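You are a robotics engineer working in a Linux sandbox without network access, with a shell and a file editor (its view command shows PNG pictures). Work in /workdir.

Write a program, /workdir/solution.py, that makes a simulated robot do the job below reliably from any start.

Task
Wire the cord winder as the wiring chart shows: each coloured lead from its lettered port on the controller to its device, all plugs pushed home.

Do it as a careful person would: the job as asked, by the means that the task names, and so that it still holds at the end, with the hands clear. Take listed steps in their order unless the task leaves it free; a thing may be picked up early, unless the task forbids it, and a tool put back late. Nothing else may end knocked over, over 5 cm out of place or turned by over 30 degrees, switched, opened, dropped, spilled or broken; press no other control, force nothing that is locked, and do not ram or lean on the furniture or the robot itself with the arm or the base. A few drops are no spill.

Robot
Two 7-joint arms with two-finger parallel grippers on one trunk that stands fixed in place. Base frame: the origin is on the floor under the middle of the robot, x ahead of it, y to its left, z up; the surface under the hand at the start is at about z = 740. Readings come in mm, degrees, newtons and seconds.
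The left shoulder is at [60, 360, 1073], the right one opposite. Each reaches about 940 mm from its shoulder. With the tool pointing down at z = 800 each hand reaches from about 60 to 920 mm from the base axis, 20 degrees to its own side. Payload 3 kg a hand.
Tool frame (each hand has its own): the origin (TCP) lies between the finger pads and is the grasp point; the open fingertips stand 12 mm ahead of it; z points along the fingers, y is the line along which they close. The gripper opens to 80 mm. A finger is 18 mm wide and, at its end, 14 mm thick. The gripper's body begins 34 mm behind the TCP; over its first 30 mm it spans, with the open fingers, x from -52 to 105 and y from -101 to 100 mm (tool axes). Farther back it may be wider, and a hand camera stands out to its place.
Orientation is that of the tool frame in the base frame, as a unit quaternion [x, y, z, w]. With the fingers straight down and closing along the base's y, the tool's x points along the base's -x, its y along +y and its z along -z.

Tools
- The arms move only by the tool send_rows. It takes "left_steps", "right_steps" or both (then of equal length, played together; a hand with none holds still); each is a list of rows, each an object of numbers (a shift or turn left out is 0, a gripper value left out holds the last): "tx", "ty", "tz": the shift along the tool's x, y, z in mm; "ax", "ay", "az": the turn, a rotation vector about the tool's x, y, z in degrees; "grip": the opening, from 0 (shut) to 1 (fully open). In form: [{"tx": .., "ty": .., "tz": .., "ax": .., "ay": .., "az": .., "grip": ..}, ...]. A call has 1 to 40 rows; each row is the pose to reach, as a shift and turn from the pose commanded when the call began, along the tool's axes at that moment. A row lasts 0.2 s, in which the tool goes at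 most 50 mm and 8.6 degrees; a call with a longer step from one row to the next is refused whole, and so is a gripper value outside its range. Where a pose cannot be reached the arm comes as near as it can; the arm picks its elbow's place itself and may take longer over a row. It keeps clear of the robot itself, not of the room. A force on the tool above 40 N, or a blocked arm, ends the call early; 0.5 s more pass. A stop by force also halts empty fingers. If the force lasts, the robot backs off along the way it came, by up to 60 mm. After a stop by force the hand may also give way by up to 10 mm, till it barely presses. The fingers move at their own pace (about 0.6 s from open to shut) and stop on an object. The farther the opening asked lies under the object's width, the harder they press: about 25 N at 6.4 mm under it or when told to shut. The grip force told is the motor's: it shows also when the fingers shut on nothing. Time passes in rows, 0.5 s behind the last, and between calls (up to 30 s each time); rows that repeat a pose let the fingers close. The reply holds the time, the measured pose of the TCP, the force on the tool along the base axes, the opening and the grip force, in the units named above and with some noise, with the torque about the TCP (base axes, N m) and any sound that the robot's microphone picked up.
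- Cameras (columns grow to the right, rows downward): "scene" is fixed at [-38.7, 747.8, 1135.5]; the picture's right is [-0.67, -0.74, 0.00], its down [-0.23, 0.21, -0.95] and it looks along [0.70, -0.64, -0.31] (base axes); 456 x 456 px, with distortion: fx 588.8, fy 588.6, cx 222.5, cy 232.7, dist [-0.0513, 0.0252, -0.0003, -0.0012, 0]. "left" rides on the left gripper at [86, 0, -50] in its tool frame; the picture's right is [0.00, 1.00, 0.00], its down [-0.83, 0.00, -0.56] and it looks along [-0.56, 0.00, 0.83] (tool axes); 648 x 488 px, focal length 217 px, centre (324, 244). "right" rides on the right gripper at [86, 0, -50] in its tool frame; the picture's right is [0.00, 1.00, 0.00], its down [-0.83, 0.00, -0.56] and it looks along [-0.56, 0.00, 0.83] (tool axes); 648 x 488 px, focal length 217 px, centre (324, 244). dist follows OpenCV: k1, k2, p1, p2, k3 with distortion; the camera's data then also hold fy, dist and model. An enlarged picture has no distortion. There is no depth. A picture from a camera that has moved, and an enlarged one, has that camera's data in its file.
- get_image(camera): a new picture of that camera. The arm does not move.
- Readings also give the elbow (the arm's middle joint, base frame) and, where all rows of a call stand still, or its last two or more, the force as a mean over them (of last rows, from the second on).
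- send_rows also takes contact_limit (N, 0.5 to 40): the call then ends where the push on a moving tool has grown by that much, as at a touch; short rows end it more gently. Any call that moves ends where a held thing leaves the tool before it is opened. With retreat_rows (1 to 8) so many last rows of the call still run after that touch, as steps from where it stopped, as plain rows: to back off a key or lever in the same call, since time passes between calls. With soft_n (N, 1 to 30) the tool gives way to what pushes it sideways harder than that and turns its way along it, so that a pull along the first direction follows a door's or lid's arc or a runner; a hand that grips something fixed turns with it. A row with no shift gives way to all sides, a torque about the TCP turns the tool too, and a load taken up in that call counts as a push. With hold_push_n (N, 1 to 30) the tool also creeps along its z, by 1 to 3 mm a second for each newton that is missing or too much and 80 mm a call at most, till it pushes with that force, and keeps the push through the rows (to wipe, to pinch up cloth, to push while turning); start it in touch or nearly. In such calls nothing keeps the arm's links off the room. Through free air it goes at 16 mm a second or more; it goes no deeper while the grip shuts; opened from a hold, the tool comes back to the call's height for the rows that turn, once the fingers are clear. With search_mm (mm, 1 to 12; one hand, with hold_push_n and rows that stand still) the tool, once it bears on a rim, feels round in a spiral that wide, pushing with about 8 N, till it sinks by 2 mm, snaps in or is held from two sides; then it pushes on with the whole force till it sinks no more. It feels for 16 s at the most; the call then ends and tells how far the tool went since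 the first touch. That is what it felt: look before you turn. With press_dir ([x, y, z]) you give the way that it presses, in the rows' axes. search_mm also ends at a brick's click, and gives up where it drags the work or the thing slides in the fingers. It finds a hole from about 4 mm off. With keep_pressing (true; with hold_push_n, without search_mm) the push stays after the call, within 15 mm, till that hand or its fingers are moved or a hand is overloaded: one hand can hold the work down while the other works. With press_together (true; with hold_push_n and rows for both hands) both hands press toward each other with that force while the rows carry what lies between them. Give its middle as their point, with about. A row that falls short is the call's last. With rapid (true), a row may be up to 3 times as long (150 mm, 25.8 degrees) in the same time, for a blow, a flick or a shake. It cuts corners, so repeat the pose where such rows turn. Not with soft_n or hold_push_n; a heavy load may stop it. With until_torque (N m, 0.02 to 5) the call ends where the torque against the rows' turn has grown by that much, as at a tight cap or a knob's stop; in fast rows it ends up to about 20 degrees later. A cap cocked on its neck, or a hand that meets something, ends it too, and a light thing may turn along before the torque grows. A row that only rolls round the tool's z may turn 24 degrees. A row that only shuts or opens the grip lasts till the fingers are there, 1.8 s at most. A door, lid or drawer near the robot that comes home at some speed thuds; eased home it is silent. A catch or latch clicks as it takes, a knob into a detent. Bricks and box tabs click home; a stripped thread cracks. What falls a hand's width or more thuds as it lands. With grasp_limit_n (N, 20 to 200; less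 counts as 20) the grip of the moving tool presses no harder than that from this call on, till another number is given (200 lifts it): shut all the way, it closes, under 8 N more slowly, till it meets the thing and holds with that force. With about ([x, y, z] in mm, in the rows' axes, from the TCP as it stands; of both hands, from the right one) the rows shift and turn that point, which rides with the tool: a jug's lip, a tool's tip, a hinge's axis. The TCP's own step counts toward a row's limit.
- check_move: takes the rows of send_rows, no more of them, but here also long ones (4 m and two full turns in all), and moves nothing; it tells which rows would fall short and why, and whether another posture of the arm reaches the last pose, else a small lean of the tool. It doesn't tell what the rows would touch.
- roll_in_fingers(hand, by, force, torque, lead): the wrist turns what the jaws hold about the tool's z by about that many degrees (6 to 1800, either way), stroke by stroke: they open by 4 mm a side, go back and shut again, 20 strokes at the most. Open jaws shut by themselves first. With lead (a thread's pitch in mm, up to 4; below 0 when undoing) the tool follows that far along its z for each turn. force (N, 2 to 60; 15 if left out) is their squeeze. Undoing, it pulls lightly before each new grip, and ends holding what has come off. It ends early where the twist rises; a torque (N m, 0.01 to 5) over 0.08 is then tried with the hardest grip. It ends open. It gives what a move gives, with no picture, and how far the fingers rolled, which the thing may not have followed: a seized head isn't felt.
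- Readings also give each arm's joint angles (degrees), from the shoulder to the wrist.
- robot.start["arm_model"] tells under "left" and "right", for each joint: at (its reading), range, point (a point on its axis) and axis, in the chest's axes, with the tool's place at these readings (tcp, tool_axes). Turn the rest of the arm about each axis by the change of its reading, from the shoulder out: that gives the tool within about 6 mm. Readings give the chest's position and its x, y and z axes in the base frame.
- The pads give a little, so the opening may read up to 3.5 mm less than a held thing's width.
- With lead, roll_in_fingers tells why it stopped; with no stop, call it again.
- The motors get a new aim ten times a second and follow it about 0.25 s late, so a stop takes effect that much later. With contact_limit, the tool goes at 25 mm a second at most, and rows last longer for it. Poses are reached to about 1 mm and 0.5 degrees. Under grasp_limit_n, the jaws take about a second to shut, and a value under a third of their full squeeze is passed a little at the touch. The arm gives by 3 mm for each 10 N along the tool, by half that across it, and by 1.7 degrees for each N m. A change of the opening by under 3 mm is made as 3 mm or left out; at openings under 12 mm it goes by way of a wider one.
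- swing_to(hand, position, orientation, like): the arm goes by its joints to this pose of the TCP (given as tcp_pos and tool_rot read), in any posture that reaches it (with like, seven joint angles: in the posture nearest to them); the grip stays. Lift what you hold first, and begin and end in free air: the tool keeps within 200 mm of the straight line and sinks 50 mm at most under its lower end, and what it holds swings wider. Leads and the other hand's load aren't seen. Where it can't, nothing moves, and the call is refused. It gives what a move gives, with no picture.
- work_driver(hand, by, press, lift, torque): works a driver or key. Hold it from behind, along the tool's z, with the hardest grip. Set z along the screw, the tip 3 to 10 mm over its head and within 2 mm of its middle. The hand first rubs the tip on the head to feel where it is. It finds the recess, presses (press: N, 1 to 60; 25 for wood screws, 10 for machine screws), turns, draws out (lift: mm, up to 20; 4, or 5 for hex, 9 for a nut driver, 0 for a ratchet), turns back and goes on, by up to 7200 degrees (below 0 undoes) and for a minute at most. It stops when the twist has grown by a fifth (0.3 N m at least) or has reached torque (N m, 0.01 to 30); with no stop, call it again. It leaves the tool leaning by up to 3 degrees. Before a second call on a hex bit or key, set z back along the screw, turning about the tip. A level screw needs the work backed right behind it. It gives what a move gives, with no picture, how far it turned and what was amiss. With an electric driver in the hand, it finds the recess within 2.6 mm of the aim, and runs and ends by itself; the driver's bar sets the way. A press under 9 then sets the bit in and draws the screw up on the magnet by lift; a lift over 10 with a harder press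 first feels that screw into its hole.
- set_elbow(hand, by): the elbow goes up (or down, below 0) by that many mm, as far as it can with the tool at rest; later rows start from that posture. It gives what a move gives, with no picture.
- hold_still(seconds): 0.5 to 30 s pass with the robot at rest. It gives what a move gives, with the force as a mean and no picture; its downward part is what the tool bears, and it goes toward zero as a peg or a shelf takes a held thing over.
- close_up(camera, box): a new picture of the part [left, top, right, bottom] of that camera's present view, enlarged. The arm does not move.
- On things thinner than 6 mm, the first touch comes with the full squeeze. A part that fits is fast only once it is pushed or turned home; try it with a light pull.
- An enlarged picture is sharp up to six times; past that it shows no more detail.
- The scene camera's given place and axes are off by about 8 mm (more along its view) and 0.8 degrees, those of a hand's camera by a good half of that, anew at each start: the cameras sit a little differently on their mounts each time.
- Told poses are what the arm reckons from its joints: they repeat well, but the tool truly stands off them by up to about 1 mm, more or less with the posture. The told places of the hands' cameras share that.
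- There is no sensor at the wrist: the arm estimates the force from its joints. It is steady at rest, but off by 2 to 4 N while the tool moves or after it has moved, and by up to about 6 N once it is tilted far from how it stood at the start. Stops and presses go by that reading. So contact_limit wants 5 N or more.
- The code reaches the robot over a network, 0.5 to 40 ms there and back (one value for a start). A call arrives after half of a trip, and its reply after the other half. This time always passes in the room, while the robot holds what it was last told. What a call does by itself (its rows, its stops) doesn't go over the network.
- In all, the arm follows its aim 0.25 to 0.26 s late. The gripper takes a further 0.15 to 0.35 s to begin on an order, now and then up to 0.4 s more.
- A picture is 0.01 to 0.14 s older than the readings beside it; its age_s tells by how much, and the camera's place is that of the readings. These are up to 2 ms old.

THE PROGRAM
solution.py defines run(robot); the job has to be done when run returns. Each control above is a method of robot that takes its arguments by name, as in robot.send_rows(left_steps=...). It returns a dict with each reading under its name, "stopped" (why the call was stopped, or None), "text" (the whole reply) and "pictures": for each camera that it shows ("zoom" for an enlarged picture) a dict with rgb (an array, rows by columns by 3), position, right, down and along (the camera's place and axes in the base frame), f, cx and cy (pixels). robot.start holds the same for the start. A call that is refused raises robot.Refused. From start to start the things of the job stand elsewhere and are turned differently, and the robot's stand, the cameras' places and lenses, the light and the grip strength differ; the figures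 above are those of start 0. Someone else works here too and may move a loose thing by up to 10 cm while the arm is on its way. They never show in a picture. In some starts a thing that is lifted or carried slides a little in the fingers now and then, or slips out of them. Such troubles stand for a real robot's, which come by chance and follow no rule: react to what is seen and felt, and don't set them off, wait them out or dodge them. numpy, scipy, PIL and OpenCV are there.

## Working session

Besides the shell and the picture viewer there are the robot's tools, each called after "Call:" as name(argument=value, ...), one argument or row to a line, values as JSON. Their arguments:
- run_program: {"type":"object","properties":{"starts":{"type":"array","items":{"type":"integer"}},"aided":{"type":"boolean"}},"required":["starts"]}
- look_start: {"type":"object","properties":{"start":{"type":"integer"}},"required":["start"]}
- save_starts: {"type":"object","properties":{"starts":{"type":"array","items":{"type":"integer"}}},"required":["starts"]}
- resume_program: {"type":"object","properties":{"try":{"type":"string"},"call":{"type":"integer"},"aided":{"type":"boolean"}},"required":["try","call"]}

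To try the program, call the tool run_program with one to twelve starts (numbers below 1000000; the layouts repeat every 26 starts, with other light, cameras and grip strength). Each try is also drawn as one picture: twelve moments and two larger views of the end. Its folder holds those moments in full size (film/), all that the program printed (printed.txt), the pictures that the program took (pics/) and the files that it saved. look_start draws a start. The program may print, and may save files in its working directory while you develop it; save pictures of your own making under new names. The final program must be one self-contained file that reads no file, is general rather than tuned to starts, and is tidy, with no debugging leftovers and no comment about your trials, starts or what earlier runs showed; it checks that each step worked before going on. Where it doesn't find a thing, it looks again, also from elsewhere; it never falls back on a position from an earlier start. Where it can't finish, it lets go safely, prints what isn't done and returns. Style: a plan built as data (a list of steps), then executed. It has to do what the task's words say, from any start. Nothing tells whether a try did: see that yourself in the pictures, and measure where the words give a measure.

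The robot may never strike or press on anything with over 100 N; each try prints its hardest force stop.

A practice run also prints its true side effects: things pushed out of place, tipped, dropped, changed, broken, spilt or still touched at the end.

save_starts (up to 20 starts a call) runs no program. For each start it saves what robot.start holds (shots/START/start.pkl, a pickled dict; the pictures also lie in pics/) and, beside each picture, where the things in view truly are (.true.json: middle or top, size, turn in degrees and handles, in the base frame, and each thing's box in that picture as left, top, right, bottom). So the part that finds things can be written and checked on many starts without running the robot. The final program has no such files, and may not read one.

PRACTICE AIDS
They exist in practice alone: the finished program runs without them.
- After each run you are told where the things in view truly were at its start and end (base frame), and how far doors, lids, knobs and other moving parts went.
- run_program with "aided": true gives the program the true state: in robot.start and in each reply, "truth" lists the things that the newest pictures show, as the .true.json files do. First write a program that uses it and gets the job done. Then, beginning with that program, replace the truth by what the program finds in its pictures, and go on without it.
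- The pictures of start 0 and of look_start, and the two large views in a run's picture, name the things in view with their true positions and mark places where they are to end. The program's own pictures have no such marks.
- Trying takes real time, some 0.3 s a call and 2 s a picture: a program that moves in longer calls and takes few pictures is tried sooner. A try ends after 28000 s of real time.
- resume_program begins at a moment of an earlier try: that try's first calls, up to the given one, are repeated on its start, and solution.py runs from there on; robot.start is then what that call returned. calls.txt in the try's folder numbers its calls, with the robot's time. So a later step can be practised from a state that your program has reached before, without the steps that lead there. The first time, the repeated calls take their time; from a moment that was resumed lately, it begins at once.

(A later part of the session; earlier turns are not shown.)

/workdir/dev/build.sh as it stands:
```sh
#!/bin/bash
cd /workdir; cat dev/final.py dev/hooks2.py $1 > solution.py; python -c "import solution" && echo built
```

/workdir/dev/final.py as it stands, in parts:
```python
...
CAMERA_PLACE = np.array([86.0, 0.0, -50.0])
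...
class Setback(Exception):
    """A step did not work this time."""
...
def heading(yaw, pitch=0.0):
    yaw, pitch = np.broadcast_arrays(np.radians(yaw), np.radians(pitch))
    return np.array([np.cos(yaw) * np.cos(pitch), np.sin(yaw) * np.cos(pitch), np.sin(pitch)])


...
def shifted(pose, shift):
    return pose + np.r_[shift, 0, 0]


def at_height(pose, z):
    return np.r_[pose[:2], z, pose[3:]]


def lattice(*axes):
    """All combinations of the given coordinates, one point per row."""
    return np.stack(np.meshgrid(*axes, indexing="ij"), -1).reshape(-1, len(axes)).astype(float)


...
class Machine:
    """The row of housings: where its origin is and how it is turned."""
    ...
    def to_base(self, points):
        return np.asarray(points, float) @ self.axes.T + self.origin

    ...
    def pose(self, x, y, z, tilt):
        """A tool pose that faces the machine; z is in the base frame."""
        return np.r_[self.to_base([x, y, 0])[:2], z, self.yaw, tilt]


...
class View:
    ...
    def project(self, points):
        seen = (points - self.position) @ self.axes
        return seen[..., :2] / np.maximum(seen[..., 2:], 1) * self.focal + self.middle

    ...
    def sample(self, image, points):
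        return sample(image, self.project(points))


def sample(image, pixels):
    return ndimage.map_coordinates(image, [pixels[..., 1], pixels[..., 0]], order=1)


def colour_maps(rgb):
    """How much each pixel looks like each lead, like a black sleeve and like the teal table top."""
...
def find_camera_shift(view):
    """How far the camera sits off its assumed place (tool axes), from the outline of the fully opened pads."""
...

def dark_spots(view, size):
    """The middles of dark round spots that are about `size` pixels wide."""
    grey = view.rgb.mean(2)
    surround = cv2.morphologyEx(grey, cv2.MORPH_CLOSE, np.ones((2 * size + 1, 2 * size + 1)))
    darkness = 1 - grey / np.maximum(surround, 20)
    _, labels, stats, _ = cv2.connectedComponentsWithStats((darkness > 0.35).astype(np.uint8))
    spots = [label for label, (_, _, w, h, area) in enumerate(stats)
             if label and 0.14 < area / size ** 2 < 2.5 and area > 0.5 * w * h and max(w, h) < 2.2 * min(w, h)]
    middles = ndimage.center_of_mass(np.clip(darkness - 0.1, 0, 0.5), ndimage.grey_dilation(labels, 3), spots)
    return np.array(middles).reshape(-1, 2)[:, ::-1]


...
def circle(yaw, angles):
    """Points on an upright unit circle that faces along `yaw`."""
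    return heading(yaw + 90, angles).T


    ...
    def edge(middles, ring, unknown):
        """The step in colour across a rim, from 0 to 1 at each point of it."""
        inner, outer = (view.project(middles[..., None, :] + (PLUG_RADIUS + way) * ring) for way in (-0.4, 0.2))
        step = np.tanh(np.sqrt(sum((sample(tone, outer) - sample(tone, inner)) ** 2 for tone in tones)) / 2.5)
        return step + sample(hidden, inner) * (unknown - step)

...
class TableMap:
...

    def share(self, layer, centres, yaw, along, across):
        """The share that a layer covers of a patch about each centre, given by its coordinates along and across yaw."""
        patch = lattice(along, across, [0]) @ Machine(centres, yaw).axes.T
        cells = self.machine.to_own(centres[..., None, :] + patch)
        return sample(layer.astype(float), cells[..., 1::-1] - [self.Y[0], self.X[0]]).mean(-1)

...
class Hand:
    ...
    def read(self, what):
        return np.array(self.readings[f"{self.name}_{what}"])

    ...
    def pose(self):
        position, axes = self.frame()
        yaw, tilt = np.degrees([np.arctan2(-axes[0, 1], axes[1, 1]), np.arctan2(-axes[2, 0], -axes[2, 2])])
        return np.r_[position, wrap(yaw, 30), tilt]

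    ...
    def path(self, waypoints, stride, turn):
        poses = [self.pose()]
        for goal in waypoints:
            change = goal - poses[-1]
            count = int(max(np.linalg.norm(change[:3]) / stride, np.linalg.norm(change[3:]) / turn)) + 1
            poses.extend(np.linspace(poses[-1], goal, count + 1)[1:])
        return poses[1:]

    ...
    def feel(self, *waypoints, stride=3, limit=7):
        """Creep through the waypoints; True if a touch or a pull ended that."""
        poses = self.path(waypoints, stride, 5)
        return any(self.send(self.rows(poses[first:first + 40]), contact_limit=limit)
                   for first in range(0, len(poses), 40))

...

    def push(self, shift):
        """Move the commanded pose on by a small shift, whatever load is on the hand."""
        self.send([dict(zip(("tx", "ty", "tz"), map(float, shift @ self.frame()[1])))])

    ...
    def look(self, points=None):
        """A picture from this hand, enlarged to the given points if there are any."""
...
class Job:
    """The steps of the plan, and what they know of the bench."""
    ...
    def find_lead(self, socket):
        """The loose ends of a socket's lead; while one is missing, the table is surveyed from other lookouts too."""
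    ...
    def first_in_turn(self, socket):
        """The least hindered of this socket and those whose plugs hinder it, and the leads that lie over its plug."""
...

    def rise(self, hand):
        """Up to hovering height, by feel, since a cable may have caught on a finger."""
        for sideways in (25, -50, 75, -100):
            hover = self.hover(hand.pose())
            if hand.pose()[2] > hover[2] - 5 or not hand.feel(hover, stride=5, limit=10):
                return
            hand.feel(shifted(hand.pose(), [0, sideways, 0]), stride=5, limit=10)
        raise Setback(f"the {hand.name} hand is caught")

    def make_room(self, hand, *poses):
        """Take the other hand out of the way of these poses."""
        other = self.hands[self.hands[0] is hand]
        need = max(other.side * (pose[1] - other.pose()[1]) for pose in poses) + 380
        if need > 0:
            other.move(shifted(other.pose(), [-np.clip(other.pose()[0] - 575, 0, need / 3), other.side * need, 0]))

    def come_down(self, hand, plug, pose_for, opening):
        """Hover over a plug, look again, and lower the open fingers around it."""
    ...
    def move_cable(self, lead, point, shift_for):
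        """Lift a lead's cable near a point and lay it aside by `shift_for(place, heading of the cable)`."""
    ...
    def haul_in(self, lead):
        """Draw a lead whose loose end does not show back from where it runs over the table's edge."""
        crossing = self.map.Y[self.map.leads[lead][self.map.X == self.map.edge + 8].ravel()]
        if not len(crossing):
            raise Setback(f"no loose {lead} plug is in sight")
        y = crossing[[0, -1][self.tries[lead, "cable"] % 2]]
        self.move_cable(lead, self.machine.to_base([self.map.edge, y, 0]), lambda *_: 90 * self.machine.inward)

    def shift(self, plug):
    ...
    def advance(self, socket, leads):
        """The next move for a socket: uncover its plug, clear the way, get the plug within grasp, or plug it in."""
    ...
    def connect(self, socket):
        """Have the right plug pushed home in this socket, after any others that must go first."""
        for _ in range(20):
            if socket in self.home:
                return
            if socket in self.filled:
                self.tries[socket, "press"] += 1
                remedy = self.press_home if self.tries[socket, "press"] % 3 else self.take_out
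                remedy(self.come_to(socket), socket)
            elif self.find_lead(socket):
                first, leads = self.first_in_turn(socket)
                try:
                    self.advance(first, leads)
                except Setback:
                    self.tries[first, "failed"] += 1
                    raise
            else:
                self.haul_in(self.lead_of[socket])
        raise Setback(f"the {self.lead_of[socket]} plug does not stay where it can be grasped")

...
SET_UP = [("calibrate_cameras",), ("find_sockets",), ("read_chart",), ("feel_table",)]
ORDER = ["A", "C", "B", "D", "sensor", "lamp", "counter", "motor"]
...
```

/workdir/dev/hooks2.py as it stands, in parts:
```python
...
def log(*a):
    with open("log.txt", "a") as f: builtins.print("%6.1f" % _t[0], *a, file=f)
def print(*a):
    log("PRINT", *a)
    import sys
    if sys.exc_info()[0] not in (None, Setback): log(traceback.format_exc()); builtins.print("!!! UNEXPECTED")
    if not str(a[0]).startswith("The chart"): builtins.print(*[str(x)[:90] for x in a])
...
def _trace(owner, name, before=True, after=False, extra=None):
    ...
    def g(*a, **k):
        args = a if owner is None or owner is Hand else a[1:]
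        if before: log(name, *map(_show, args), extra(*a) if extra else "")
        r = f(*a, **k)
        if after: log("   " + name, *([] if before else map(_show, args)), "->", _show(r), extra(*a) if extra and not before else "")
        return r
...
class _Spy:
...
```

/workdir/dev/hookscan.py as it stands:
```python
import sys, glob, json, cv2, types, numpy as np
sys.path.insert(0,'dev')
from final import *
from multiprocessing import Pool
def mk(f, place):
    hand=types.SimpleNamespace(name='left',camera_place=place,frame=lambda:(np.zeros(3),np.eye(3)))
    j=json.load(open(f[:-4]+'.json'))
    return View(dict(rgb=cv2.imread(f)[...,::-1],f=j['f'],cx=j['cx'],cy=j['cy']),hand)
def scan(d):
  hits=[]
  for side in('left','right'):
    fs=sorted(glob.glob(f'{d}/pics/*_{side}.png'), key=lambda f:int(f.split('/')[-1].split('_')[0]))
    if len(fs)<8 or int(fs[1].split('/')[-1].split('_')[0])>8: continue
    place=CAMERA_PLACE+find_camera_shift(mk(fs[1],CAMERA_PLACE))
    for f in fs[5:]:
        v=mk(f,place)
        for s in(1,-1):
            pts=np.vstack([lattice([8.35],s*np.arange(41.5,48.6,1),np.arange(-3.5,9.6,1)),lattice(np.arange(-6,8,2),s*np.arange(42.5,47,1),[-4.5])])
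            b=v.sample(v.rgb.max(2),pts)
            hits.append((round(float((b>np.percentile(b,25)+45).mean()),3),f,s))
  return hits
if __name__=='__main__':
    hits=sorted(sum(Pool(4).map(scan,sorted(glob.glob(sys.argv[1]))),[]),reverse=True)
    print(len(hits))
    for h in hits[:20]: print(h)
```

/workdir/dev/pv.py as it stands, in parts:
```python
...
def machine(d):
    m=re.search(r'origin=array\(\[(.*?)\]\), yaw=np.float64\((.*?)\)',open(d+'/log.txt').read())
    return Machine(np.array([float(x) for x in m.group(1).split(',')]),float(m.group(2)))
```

View /workdir/dev/g.png

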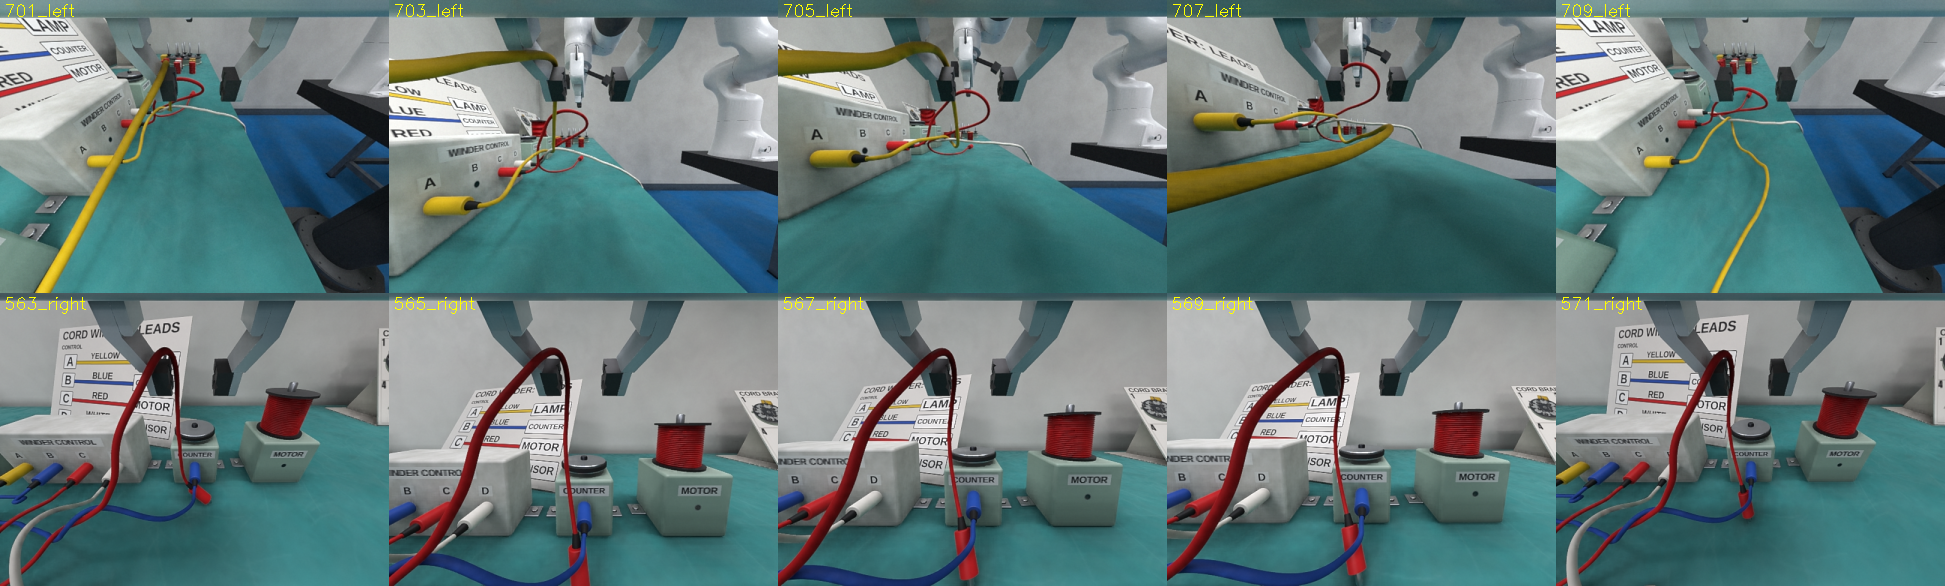

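View /workdir/runs/039_start25/film.png

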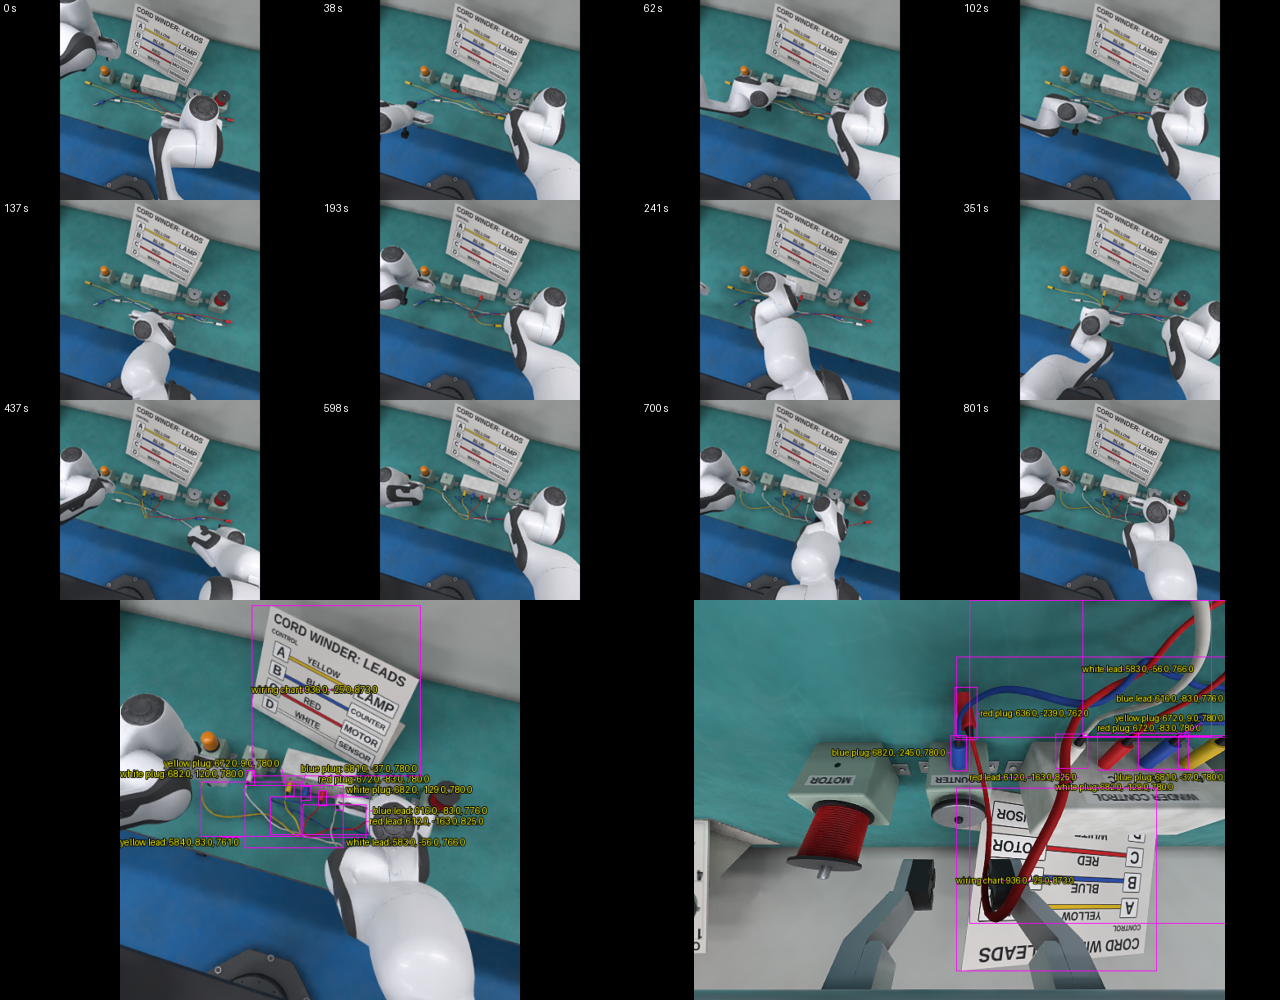

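```bash
cd /workdir && python - <<'E'
src = open("dev/final.py").read()
def sub(old, new):
    global src
    assert src.count(old) == 1, (src.count(old), old)
    src = src.replace(old, new)
sub('''def dark_spots(''', '''def pad_cover(view, opening):
    """The share of either black pad that a cable hides."""
    pad = np.vstack([lattice([8.35], np.arange(2, 9), np.arange(-3.5, 10)),
                     lattice(range(-6, 8, 2), range(3, 7), [-4.5])]) + [0, opening / 2, 0]
    points = np.array([pad, pad * [1, -1, 1]]) @ view.tool.T + view.tcp
    maps, brightness = colour_maps(view.rgb), view.sample(view.rgb.max(2), points)
    coloured = view.sample(np.max([maps[lead] for lead in ("red", "yellow", "blue")], axis=0), points) > 0.8
    return (coloured | (brightness > np.median(brightness) + 70)).mean(1).max()


def dark_spots(''')
sub('''        """Up to hovering height, by feel, since a cable may have caught on a finger."""
        for sideways in (25, -50, 75, -100):
            hover = self.hover(hand.pose())
            if hand.pose()[2] > hover[2] - 5 or not hand.feel(hover, stride=5, limit=10):
                return
            hand.feel(shifted(hand.pose(), [0, sideways, 0]), stride=5, limit=10)
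        raise Setback(f"the {hand.name} hand is caught")
''', '''        """Up to hovering height by feel.  A cable that hangs on a finger is let down again and sidestepped."""
        start = hand.pose()
        if start[2] > self.hover(start)[2] - 5:
            return
        low = at_height(start, np.clip(start[2], self.table + 25, self.table + 65))
        if hand.lift_clear(self.hover(start)):
            return
        for back, aside in ((20, 35), (20, -35), (60, 0), (40, 70), (40, -70)):
            step = shifted(low, self.machine.axes @ [-back, aside, 0])
            hand.feel(low, step, stride=5, limit=10)
            if hand.lift_clear(self.hover(hand.pose())):
                return
        raise Setback(f"the {hand.name} hand is caught")
''')
sub('''    def push(self, shift):''', '''    def lift_clear(self, pose):
        """Creep up to a pose; True if nothing held the hand back and no cable hangs on its fingers."""
        return not self.feel(pose, stride=5, limit=10) and pad_cover(self.look(), self.read("width")) < 0.04

    def push(self, shift):''')
sub('''        """Draw a lead whose loose end does not show back from where it runs over the table's edge."""
        crossing = self.map.Y[self.map.leads[lead][self.map.X == self.map.edge + 8].ravel()]
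        if not len(crossing):
            raise Setback(f"no loose {lead} plug is in sight")
        y = crossing[[0, -1][self.tries[lead, "cable"] % 2]]
        self.move_cable(lead, self.machine.to_base([self.map.edge, y, 0]), lambda *_: 90 * self.machine.inward)
''', '''        """Draw a lead back from where it runs over the table's edge."""
        y = self.map.overhang(lead)[-(self.tries[lead, "cable"] % 2)]
        self.move_cable(lead, self.machine.to_base([self.map.edge, y, 0]), lambda *_: 130 * self.machine.inward)
''')
sub('''    def share(self, layer, centres''', '''    def overhang(self, lead):
        """The places along the table's edge where a lead runs over it."""
        return self.Y[self.leads[lead][self.edge + 6 - self.X[0]]].tolist()

    def share(self, layer, centres''')
sub('''            elif self.find_lead(socket):
                first, leads = self.first_in_turn(socket)
                try:
                    self.advance(first, leads)
                except Setback:
                    self.tries[first, "failed"] += 1
                    raise
            else:
                self.haul_in(self.lead_of[socket])
        raise Setback(f"the {self.lead_of[socket]} plug does not''', '''            elif all(end.likeness < 0.8 for end in self.find_lead(socket)) and self.map.overhang(lead):
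                self.haul_in(lead)
            else:
                first, leads = self.first_in_turn(socket)
                try:
                    self.advance(first, leads)
                except Setback:
                    self.tries[first, "failed"] += 1
                    raise
        raise Setback(f"the {lead} plug does not''')
sub('''after any others that must go first."""
''', '''after any others that must go first."""
        lead = self.lead_of[socket]
''')
open("dev/final.py", "w").write(src)
E
cat >> dev/hooks2.py <<'E'
_trace(None, "pad_cover", False, True)
_trace(Hand, "lift_clear", False, True)
E
cat > dev/p2.py <<'E'

def run(robot):
    left = robot.start["time"] < 750
    job = Job(_Spy(robot))
    job.machine = Machine(np.array([787.4, 290, 780] if left else [687.4, 240, 780]), 0.0)
    hand = job.hands[not left]
    hand.camera_place = np.array([86.71, 3.46, -47.64] if left else [80.2, -1.14, -43.97])
    log(hand.pose())
    job.rise(hand)
    builtins.print(open("log.txt").read())
E
dev/build.sh dev/p2.py
```

```text
built
```

Call:
resume_program(
  try="runs/037_start228",
  call=648,
  aided=true,
)

```text
start 228: the program ran to its end; ended at 709 s after 4 calls; force stops 0; side effects: blue lead a on the floor; blue lead b on the floor; yellow lead is still touched; picture: runs/040_start228/film.png
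truly, at the start (base frame, mm): red lead middle [719.0, -58.0, 744.0]; red plug middle [617.0, 182.0, 747.0], turned 54.0 degrees; red plug middle [743.0, -332.0, 747.0], turned -178.0 degrees; blue lead middle [612.0, -79.0, 743.0]; blue plug middle [572.0, 206.0, 747.0], turned 3.0 degrees; blue plug middle [648.0, -365.0, 747.0], turned -173.0 degrees; yellow lead middle [708.0, 57.0, 743.0]; yellow plug middle [715.0, 334.0, 747.0], turned 179.0 degrees; yellow plug middle [703.0, -221.0, 747.0], turned -1.0 degrees; white lead middle [586.0, 34.0, 743.0]; white plug middle [584.0, 322.0, 747.0], turned 4.0 degrees; white plug middle [588.0, -254.0, 747.0], turned 10.0 degrees
truly, at the end (base frame, mm): red lead middle [699.0, -78.0, 793.0]; red plug middle [771.0, -33.0, 780.0], turned -93.0 degrees; red plug middle [667.0, -280.0, 748.0], turned 174.0 degrees; blue plug middle [328.0, -321.0, 8.0], turned 108.0 degrees; yellow lead middle [698.0, 107.0, 824.0]; yellow plug middle [771.0, 288.0, 781.0], turned -85.0 degrees; yellow plug middle [772.0, 58.0, 780.0], turned -88.0 degrees; white lead middle [591.0, -66.0, 701.0]; white plug middle [529.0, -86.0, 459.0], turned 23.0 degrees; white plug middle [782.0, -79.0, 780.0], turned 107.0 degrees; red bobbin middle [677.0, -629.0, 766.0], turned -90.0 degrees; red bobbin middle [757.0, -629.0, 766.0], turned -90.0 degrees; wiring chart middle [1039.0, -132.0, 873.0], turned -101.0 degrees
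   0.0 [652.6  94.9 760.5 -89.9  14.5]
 698.1    stopped stopped in row 23 (left hand): the force on the tool changed by as much as was asked; the commanded pose now l
 698.1    lift_clear left [652.6  94.9 887.3 -89.9  14.5] -> False 
 709.2    pad_cover  32.9 -> 0.00 
 709.2    lift_clear left [632.5 127.7 868.8 -90.1  14.5] -> True
```

Call:
resume_program(
  try="runs/022_start25",
  call=509,
  aided=true,
)

```text
start 25: the program ran to its end; ended at 806 s after 5 calls; force stops 1, the hardest at 50 N; side effects: none; picture: runs/041_start25/film.png
truly, at the start (base frame, mm): red lead middle [650.0, -191.0, 746.0]; red plug middle [684.0, 74.0, 747.0], turned 0.0 degrees; red plug middle [665.0, -462.0, 747.0], turned -180.0 degrees; blue lead middle [651.0, -27.0, 744.0]; blue plug middle [562.0, 237.0, 747.0], turned 39.0 degrees; blue plug middle [630.0, -307.0, 748.0], turned 159.0 degrees; yellow lead middle [630.0, 66.0, 744.0]; yellow plug middle [658.0, 342.0, 747.0], turned 175.0 degrees; yellow plug middle [603.0, -209.0, 747.0], turned 0.0 degrees; white lead middle [617.0, -133.0, 743.0]; white plug middle [602.0, 154.0, 747.0], turned 10.0 degrees; white plug middle [626.0, -421.0, 747.0], turned -177.0 degrees
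truly, at the end (base frame, mm): red lead middle [617.0, -149.0, 781.0]; red plug middle [672.0, -83.0, 780.0], turned 89.0 degrees; red plug middle [656.0, -235.0, 747.0], turned -50.0 degrees; blue lead middle [609.0, -82.0, 761.0]; blue plug middle [681.0, -37.0, 780.0], turned -90.0 degrees; blue plug middle [682.0, -245.0, 780.0], turned -86.0 degrees; yellow lead middle [584.0, 83.0, 761.0]; yellow plug middle [672.0, 240.0, 780.0], turned -91.0 degrees; yellow plug middle [672.0, 9.0, 780.0], turned -92.0 degrees; white lead middle [583.0, -56.0, 766.0]; white plug middle [682.0, 120.0, 780.0], turned -89.0 degrees; white plug middle [682.0, -129.0, 780.0], turned -85.0 degrees; wiring chart middle [936.0, -25.0, 873.0], turned -107.0 degrees
   0.0 [ 628.9 -244.   816.3   -0.1   24.5]
 795.0    pad_cover  27.9 -> 0.05 
 795.0    lift_clear right [ 628.9 -244.   910.    -0.1   24.5] -> False 
 806.3    pad_cover  27.9 -> 0.00 
 806.3    lift_clear right [ 609.3 -208.6  910.    -0.1   24.6] -> True
```

```bash
cd /workdir && ls runs/040_start228/pics runs/041_start25/pics | grep png | tr '\n' ' '; python - <<'E'
import cv2, glob, numpy as np
fs = [sorted(glob.glob('runs/040_start228/pics/*_left.png'))[-1], sorted(glob.glob('runs/038_start228/pics/*_left.png'))[0]] + sorted(glob.glob('runs/041_start25/pics/*_right.png'))[-2:]
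ims = [cv2.resize(cv2.imread(f)[::-1, ::-1][20:260, 180:480], None, fx=2.2, fy=2.2, interpolation=cv2.INTER_CUBIC) for f in fs]
cv2.imwrite('dev/g.png', np.vstack([np.hstack(ims[:2]), np.hstack(ims[2:])]))
E
```

```text
700_left.png 563_right.png 566_right.png 
```

View /workdir/dev/g.png

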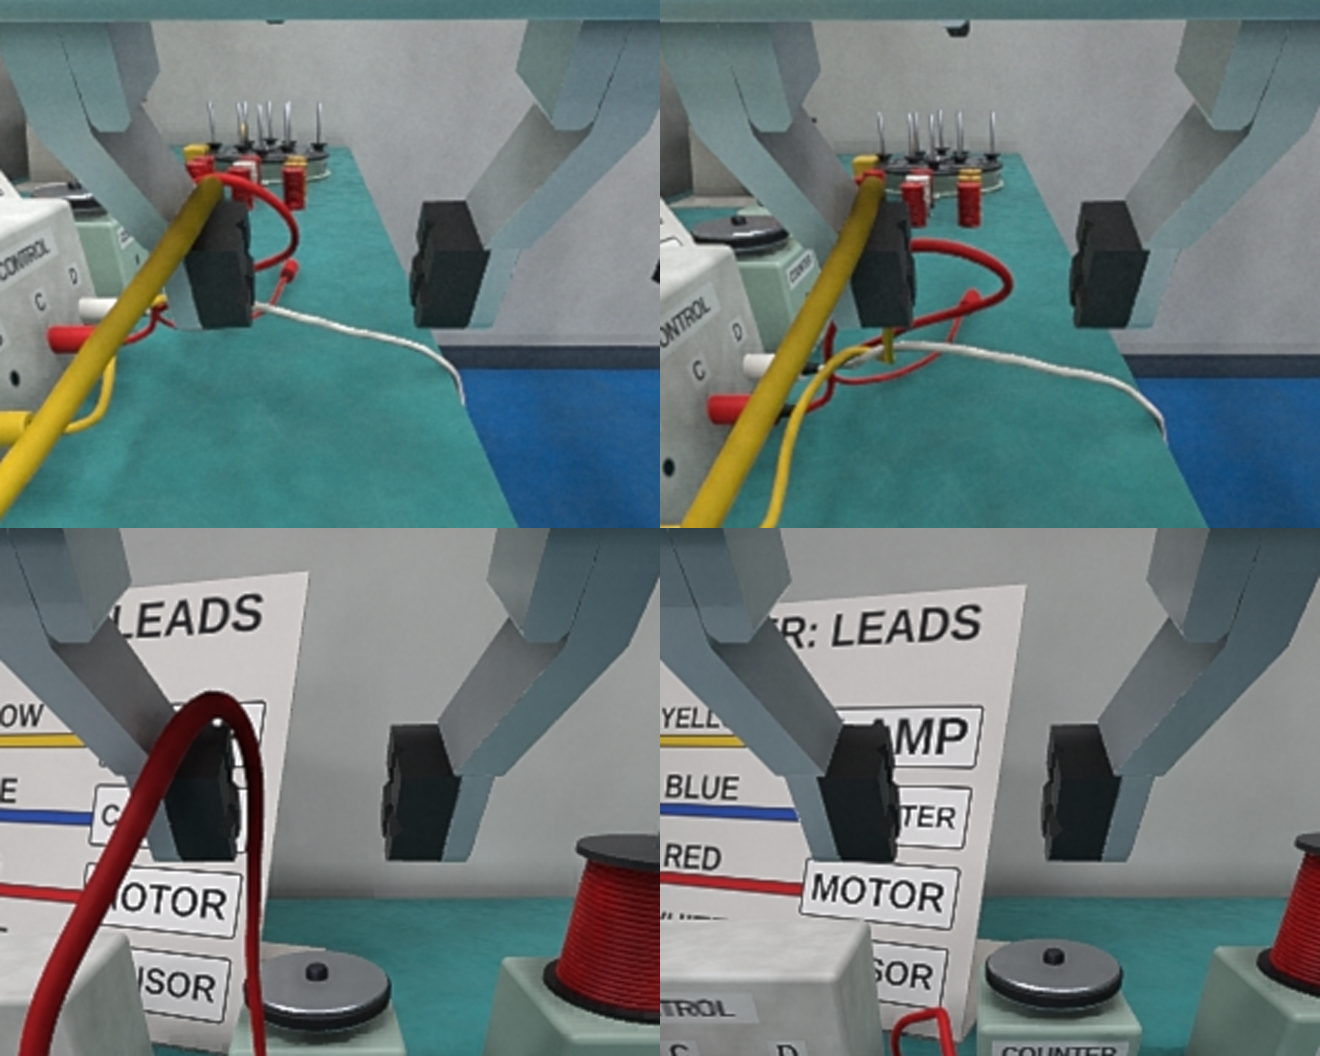

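```bash
cd /workdir && python - <<'E'
src = open("dev/final.py").read()
def sub(old, new):
    global src
    assert src.count(old) == 1, (src.count(old), old)
    src = src.replace(old, new)
a, b = src.index("def pad_cover("), src.index("def dark_spots(")
src = src[:a] + '''def hooked_finger(view, opening):
    """The side (1 or -1 along the tool's y) of a finger that has a cable lying over its pad, else 0."""
    pad = np.vstack([lattice([8.35], range(2, 9), range(-3, 10)), lattice(range(-6, 8, 2), range(2, 7), [-4.5])])
    shaft = np.vstack([lattice(range(-4, 8, 2), [9 + rise], [-6 - rise]) for rise in range(7)]
                      + [lattice([8], range(10, 13), range(-5, 8))])
    maps, brightness = colour_maps(view.rgb), view.rgb.max(2)
    coloured = np.max([maps[lead] for lead in ("red", "yellow", "blue")], axis=0)

    def cover(side):
        on_pad, on_shaft = (((part + [0, opening / 2, 0]) * [1, side, 1]) @ view.tool.T + view.tcp
                            for part in (pad, shaft))
        tones = view.sample(brightness, on_pad)
        return max((tones > np.median(tones) + 70).mean(),
                   (view.sample(coloured, np.vstack([on_pad, on_shaft])) > 0.8).mean())

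    side = max((1, -1), key=cover)
    return side if cover(side) > 0.05 else 0


''' + src[b:]
a, b = src.index("    def lift_clear("), src.index("    def push(")
src = src[:a] + src[b:]
a, b = src.index("    def rise("), src.index("    def make_room(")
src = src[:a] + '''    def rise(self, hand):
        """Up to hovering height by feel.  A cable that hangs on a finger is let down again and sidestepped."""
        start = hand.pose()
        if start[2] > self.hover(start)[2] - 5:
            return
        for sidestep in (30, -45, 60, -75, 90):
            held = hand.feel(self.hover(hand.pose()), stride=5, limit=10)
            side = hooked_finger(hand.look(), hand.read("width"))
            if not held and not side:
                return
            low = at_height(hand.pose(), np.clip(start[2], self.table + 25, self.table + 65))
            aside = (side * abs(sidestep) or sidestep) * heading(low[3] + 90)
            hand.feel(low, stride=5, limit=10)
            hand.feel(shifted(hand.pose(), aside), stride=5, limit=10)
        raise Setback(f"the {hand.name} hand is caught")

''' + src[b:]
open("dev/final.py", "w").write(src)
h = open("dev/hooks2.py").read().replace('_trace(None, "pad_cover", False, True)\n_trace(Hand, "lift_clear", False, True)\n', '_trace(None, "hooked_finger", False, True)\n')
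open("dev/hooks2.py", "w").write(h)
E
cat > dev/hooktest.py <<'E'
import sys; sys.path.insert(0,'dev')
from hookscan import *
src = open("dev/final.py").read().replace("    side = max((1, -1), key=cover)\n", "    side = max((1, -1), key=cover); OUT[:] = [cover(1), cover(-1), pad, shaft]\n")
ns = {"OUT": [], "__name__": "final"}; exec(src, ns)
def score(f, place, w):
    v = mk(f, np.array(place)); s = ns["hooked_finger"](v, w)
    return s, ns["OUT"][:], v
if __name__ == "__main__":
    L, R = [86.71, 3.46, -47.64], [80.2, -1.14, -43.97]
    ims = []
    for f, place, w in [("runs/040_start228/pics/700_left.png", L, 32.9), ("runs/038_start228/pics/701_left.png", L, 32.5), ("runs/038_start228/pics/709_left.png", L, 32.2),
                        ("runs/041_start25/pics/563_right.png", R, 27.9), ("runs/041_start25/pics/566_right.png", R, 27.9), ("runs/022_start25/pics/564_right.png", R, 80)]:
        s, (a, b, pad, shaft), v = score(f, place, w)
        print(f, s, round(a, 3), round(b, 3))
        im = cv2.resize(cv2.imread(f), None, fx=3, fy=3, interpolation=cv2.INTER_CUBIC)
        for u in v.project((np.vstack([pad, shaft]) + [0, w / 2, 0]) * [1, -1, 1]): cv2.circle(im, tuple(int(3 * x + 1) for x in u), 1, (255, 0, 255), -1)
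        for u in v.project((np.vstack([pad, shaft]) + [0, w / 2, 0])): cv2.circle(im, tuple(int(3 * x + 1) for x in u), 1, (255, 0, 255), -1)
        ims.append(im[::-1, ::-1][240:540, 560:1400])
    cv2.imwrite("dev/g.png", np.vstack([np.hstack(ims[i:i + 2]) for i in (0, 2, 4)]))
E
python dev/hooktest.py; dev/build.sh dev/p2.py
```

```text
runs/040_start228/pics/700_left.png 1 0.106 0.0
runs/038_start228/pics/701_left.png 1 0.179 0.0
runs/038_start228/pics/709_left.png 0 0.0 0.0
runs/041_start25/pics/563_right.png 1 0.15 0.0
runs/041_start25/pics/566_right.png 0 0.0 0.0
runs/022_start25/pics/564_right.png 1 0.198 0.0
built
```

View /workdir/dev/g.png

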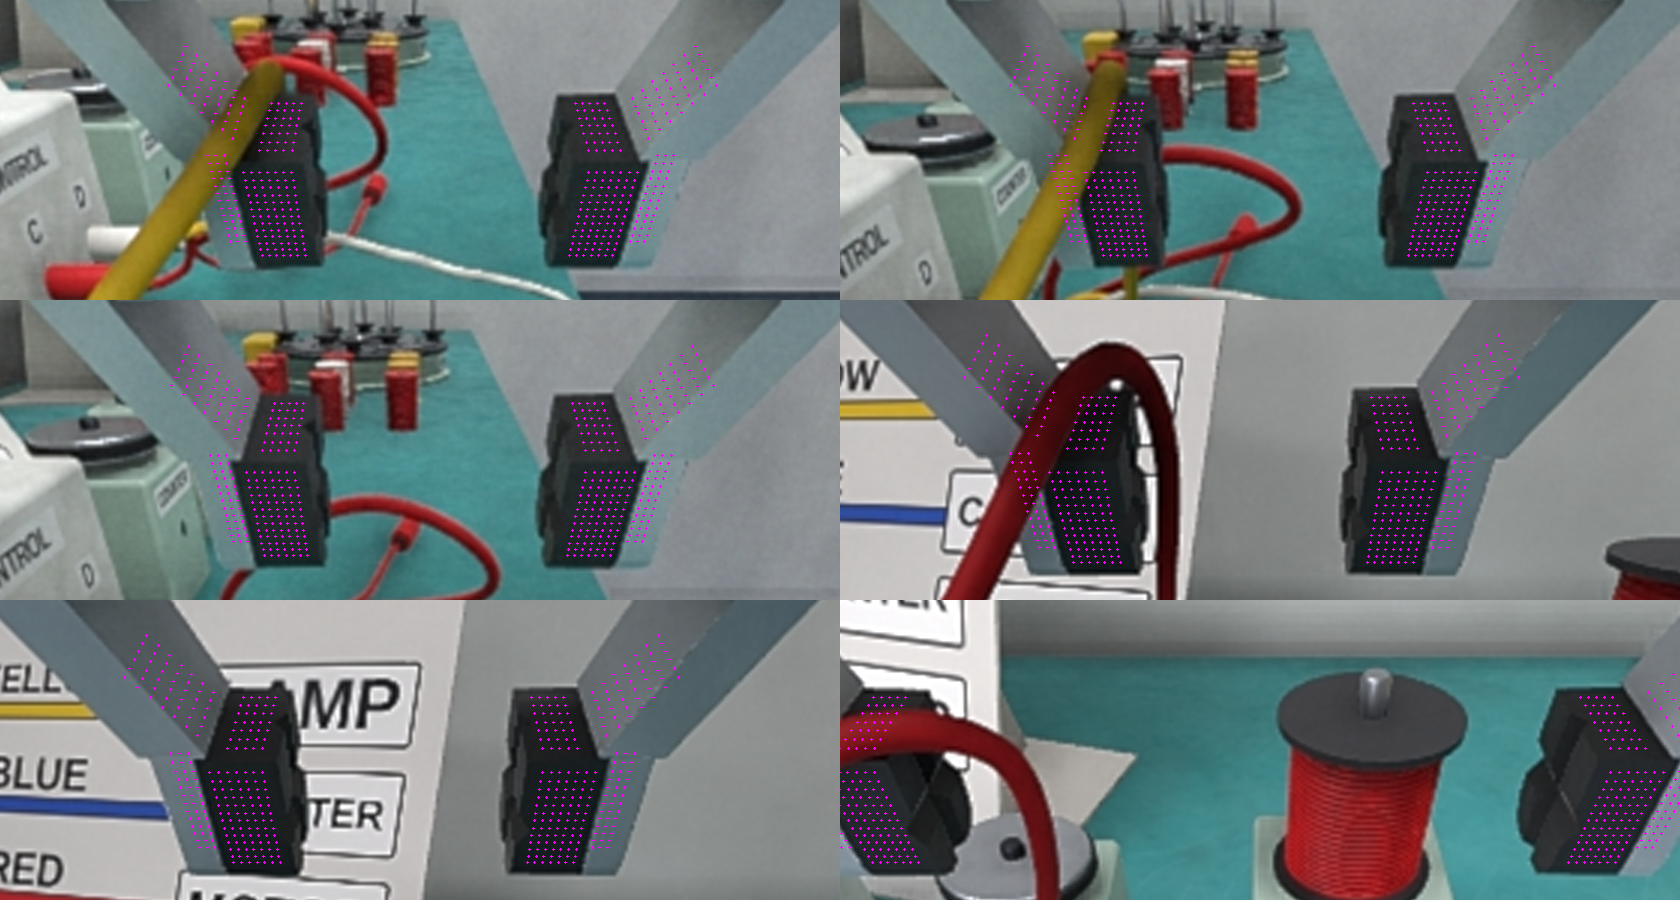

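```bash
cd /workdir && python - <<'E'
src = open("dev/final.py").read()
old = '''        raise Setback(f"the {hand.name} hand is caught")
'''
assert src.count(old) == 1
src = src.replace(old, '''        if hand.feel(self.hover(hand.pose()), stride=5, limit=10):
            raise Setback(f"the {hand.name} hand is caught")
''').replace("(30, -45, 60, -75, 90)", "(30, -45, 60, -75)")
open("dev/final.py", "w").write(src)
E
dev/build.sh dev/p2.py; cat > dev/hookscan2.py <<'E'
import sys; sys.path.insert(0,'dev')
from hooktest import *
def scan2(d):
  hits=[]
  for side in('left','right'):
    fs=sorted(glob.glob(f'{d}/pics/*_{side}.png'), key=lambda f:int(f.split('/')[-1].split('_')[0]))
    if len(fs)<8 or int(fs[1].split('/')[-1].split('_')[0])>8: continue
    place=CAMERA_PLACE+find_camera_shift(mk(fs[1],CAMERA_PLACE))
    for f in fs[1:]:
        s,o,_=score(f,place,80); hits.append((round(float(max(o[:2])),3),f))
  return hits
if __name__=='__main__':
    hits=sorted(sum(Pool(2).map(scan2,sorted(glob.glob(sys.argv[1]))),[]),reverse=True)
    print(len(hits))
    for h in hits[:24]: print(h)
E
python dev/hookscan2.py 'runs/0[23]*'
```

```text
built
2536
(0.227, 'runs/037_start228/pics/767_left.png')
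(0.222, 'runs/037_start228/pics/752_left.png')
(0.213, 'runs/037_start228/pics/740_left.png')
(0.213, 'runs/037_start228/pics/734_left.png')
(0.198, 'runs/022_start25/pics/572_right.png')
(0.198, 'runs/022_start25/pics/570_right.png')
(0.198, 'runs/022_start25/pics/564_right.png')
(0.193, 'runs/022_start25/pics/578_right.png')
(0.193, 'runs/022_start25/pics/576_right.png')
(0.193, 'runs/022_start25/pics/574_right.png')
(0.193, 'runs/022_start25/pics/568_right.png')
(0.193, 'runs/022_start25/pics/566_right.png')
(0.188, 'runs/037_start228/pics/704_left.png')
(0.056, 'runs/033_start115/pics/016_right.png')
(0.048, 'runs/022_start39/pics/017_right.png')
(0.04, 'runs/020_start18/pics/010_left.png')
(0.04, 'runs/020_start12/pics/016_right.png')
(0.016, 'runs/020_start18/pics/008_left.png')
(0.0, 'runs/037_start228/pics/956_right.png')
(0.0, 'runs/037_start228/pics/955_left.png')
(0.0, 'runs/037_start228/pics/954_right.png')
(0.0, 'runs/037_start228/pics/953_left.png')
(0.0, 'runs/037_start228/pics/952_right.png')
(0.0, 'runs/037_start228/pics/951_left.png')
```

Call:
resume_program(
  try="runs/037_start228",
  call=648,
  aided=true,
)

```text
start 228: the program ran to its end; ended at 724 s after 10 calls; force stops 0; side effects: blue lead a on the floor; blue lead b on the floor; picture: runs/042_start228/film.png
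truly, at the start (base frame, mm): red lead middle [719.0, -58.0, 744.0]; red plug middle [617.0, 182.0, 747.0], turned 54.0 degrees; red plug middle [743.0, -332.0, 747.0], turned -178.0 degrees; blue lead middle [612.0, -79.0, 743.0]; blue plug middle [572.0, 206.0, 747.0], turned 3.0 degrees; blue plug middle [648.0, -365.0, 747.0], turned -173.0 degrees; yellow lead middle [708.0, 57.0, 743.0]; yellow plug middle [715.0, 334.0, 747.0], turned 179.0 degrees; yellow plug middle [703.0, -221.0, 747.0], turned -1.0 degrees; white lead middle [586.0, 34.0, 743.0]; white plug middle [584.0, 322.0, 747.0], turned 4.0 degrees; white plug middle [588.0, -254.0, 747.0], turned 10.0 degrees
truly, at the end (base frame, mm): red lead middle [695.0, -82.0, 788.0]; red plug middle [771.0, -33.0, 780.0], turned -94.0 degrees; red plug middle [667.0, -280.0, 748.0], turned 173.0 degrees; blue plug middle [328.0, -321.0, 8.0], turned 108.0 degrees; yellow lead middle [700.0, 91.0, 771.0]; yellow plug middle [771.0, 289.0, 780.0], turned -86.0 degrees; yellow plug middle [772.0, 58.0, 780.0], turned -89.0 degrees; white lead middle [586.0, -63.0, 685.0]; white plug middle [537.0, -72.0, 436.0], turned 25.0 degrees; white plug middle [782.0, -79.0, 780.0], turned 98.0 degrees; red bobbin middle [677.0, -629.0, 766.0], turned -90.0 degrees; wiring chart middle [1039.0, -132.0, 873.0], turned -101.0 degrees; red bobbin middle [757.0, -629.0, 766.0], turned -90.0 degrees; gold bobbin middle [677.0, -697.0, 766.0], turned -90.0 degrees
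   0.0 [652.6  94.9 760.5 -89.9  14.5]
 698.2    stopped stopped in row 23 (left hand): the force on the tool changed by as much as was asked; the commanded pose now l
 698.2    hooked_finger  32.5 -> 1 
 710.2    stopped stopped in row 25 (left hand): the force on the tool changed by as much as was asked; the commanded pose now l
 710.2    hooked_finger  32.4 -> 1 
 724.0    hooked_finger  32.2 -> 0
```

Call:
resume_program(
  try="runs/022_start25",
  call=509,
  aided=true,
)

```text
start 25: the program ran to its end; ended at 806 s after 6 calls; force stops 0; side effects: none; picture: runs/043_start25/film.png
truly, at the start (base frame, mm): red lead middle [650.0, -191.0, 746.0]; red plug middle [684.0, 74.0, 747.0], turned 0.0 degrees; red plug middle [665.0, -462.0, 747.0], turned -180.0 degrees; blue lead middle [651.0, -27.0, 744.0]; blue plug middle [562.0, 237.0, 747.0], turned 39.0 degrees; blue plug middle [630.0, -307.0, 748.0], turned 159.0 degrees; yellow lead middle [630.0, 66.0, 744.0]; yellow plug middle [658.0, 342.0, 747.0], turned 175.0 degrees; yellow plug middle [603.0, -209.0, 747.0], turned 0.0 degrees; white lead middle [617.0, -133.0, 743.0]; white plug middle [602.0, 154.0, 747.0], turned 10.0 degrees; white plug middle [626.0, -421.0, 747.0], turned -177.0 degrees
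truly, at the end (base frame, mm): red lead middle [612.0, -145.0, 782.0]; red plug middle [672.0, -83.0, 780.0], turned 89.0 degrees; red plug middle [663.0, -242.0, 748.0], turned -21.0 degrees; blue lead middle [610.0, -81.0, 761.0]; blue plug middle [681.0, -37.0, 780.0], turned -90.0 degrees; blue plug middle [682.0, -245.0, 780.0], turned -82.0 degrees; yellow lead middle [584.0, 83.0, 761.0]; yellow plug middle [672.0, 240.0, 780.0], turned -91.0 degrees; yellow plug middle [672.0, 9.0, 780.0], turned -92.0 degrees; white lead middle [583.0, -56.0, 766.0]; white plug middle [682.0, 120.0, 780.0], turned -89.0 degrees; white plug middle [682.0, -129.0, 780.0], turned -85.0 degrees; wiring chart middle [936.0, -25.0, 873.0], turned -107.0 degrees
   0.0 [ 628.9 -244.   816.3   -0.1   24.5]
 795.0    hooked_finger  27.9 -> 1 
 806.4    hooked_finger  27.9 -> 0
```

```bash
cd /workdir && sed -i 's/return side if cover(side) > 0.05 else 0/return side if cover(side) > 0.07 else 0/' dev/final.py && cat > dev/p2.py <<'E'

_run2 = run
def run(robot):
    import random
    global PLAN
    order = list(ORDER)
    random.Random(int(robot.start["pictures"]["left"]["rgb"].astype(np.int64).sum())).shuffle(order)
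    log("ORDER", order)
    PLAN = SET_UP + [(action, socket) for action in ("connect", "connect", "inspect") for socket in order]
    _run2(robot)
E
dev/build.sh dev/p2.py
```

```text
built
```

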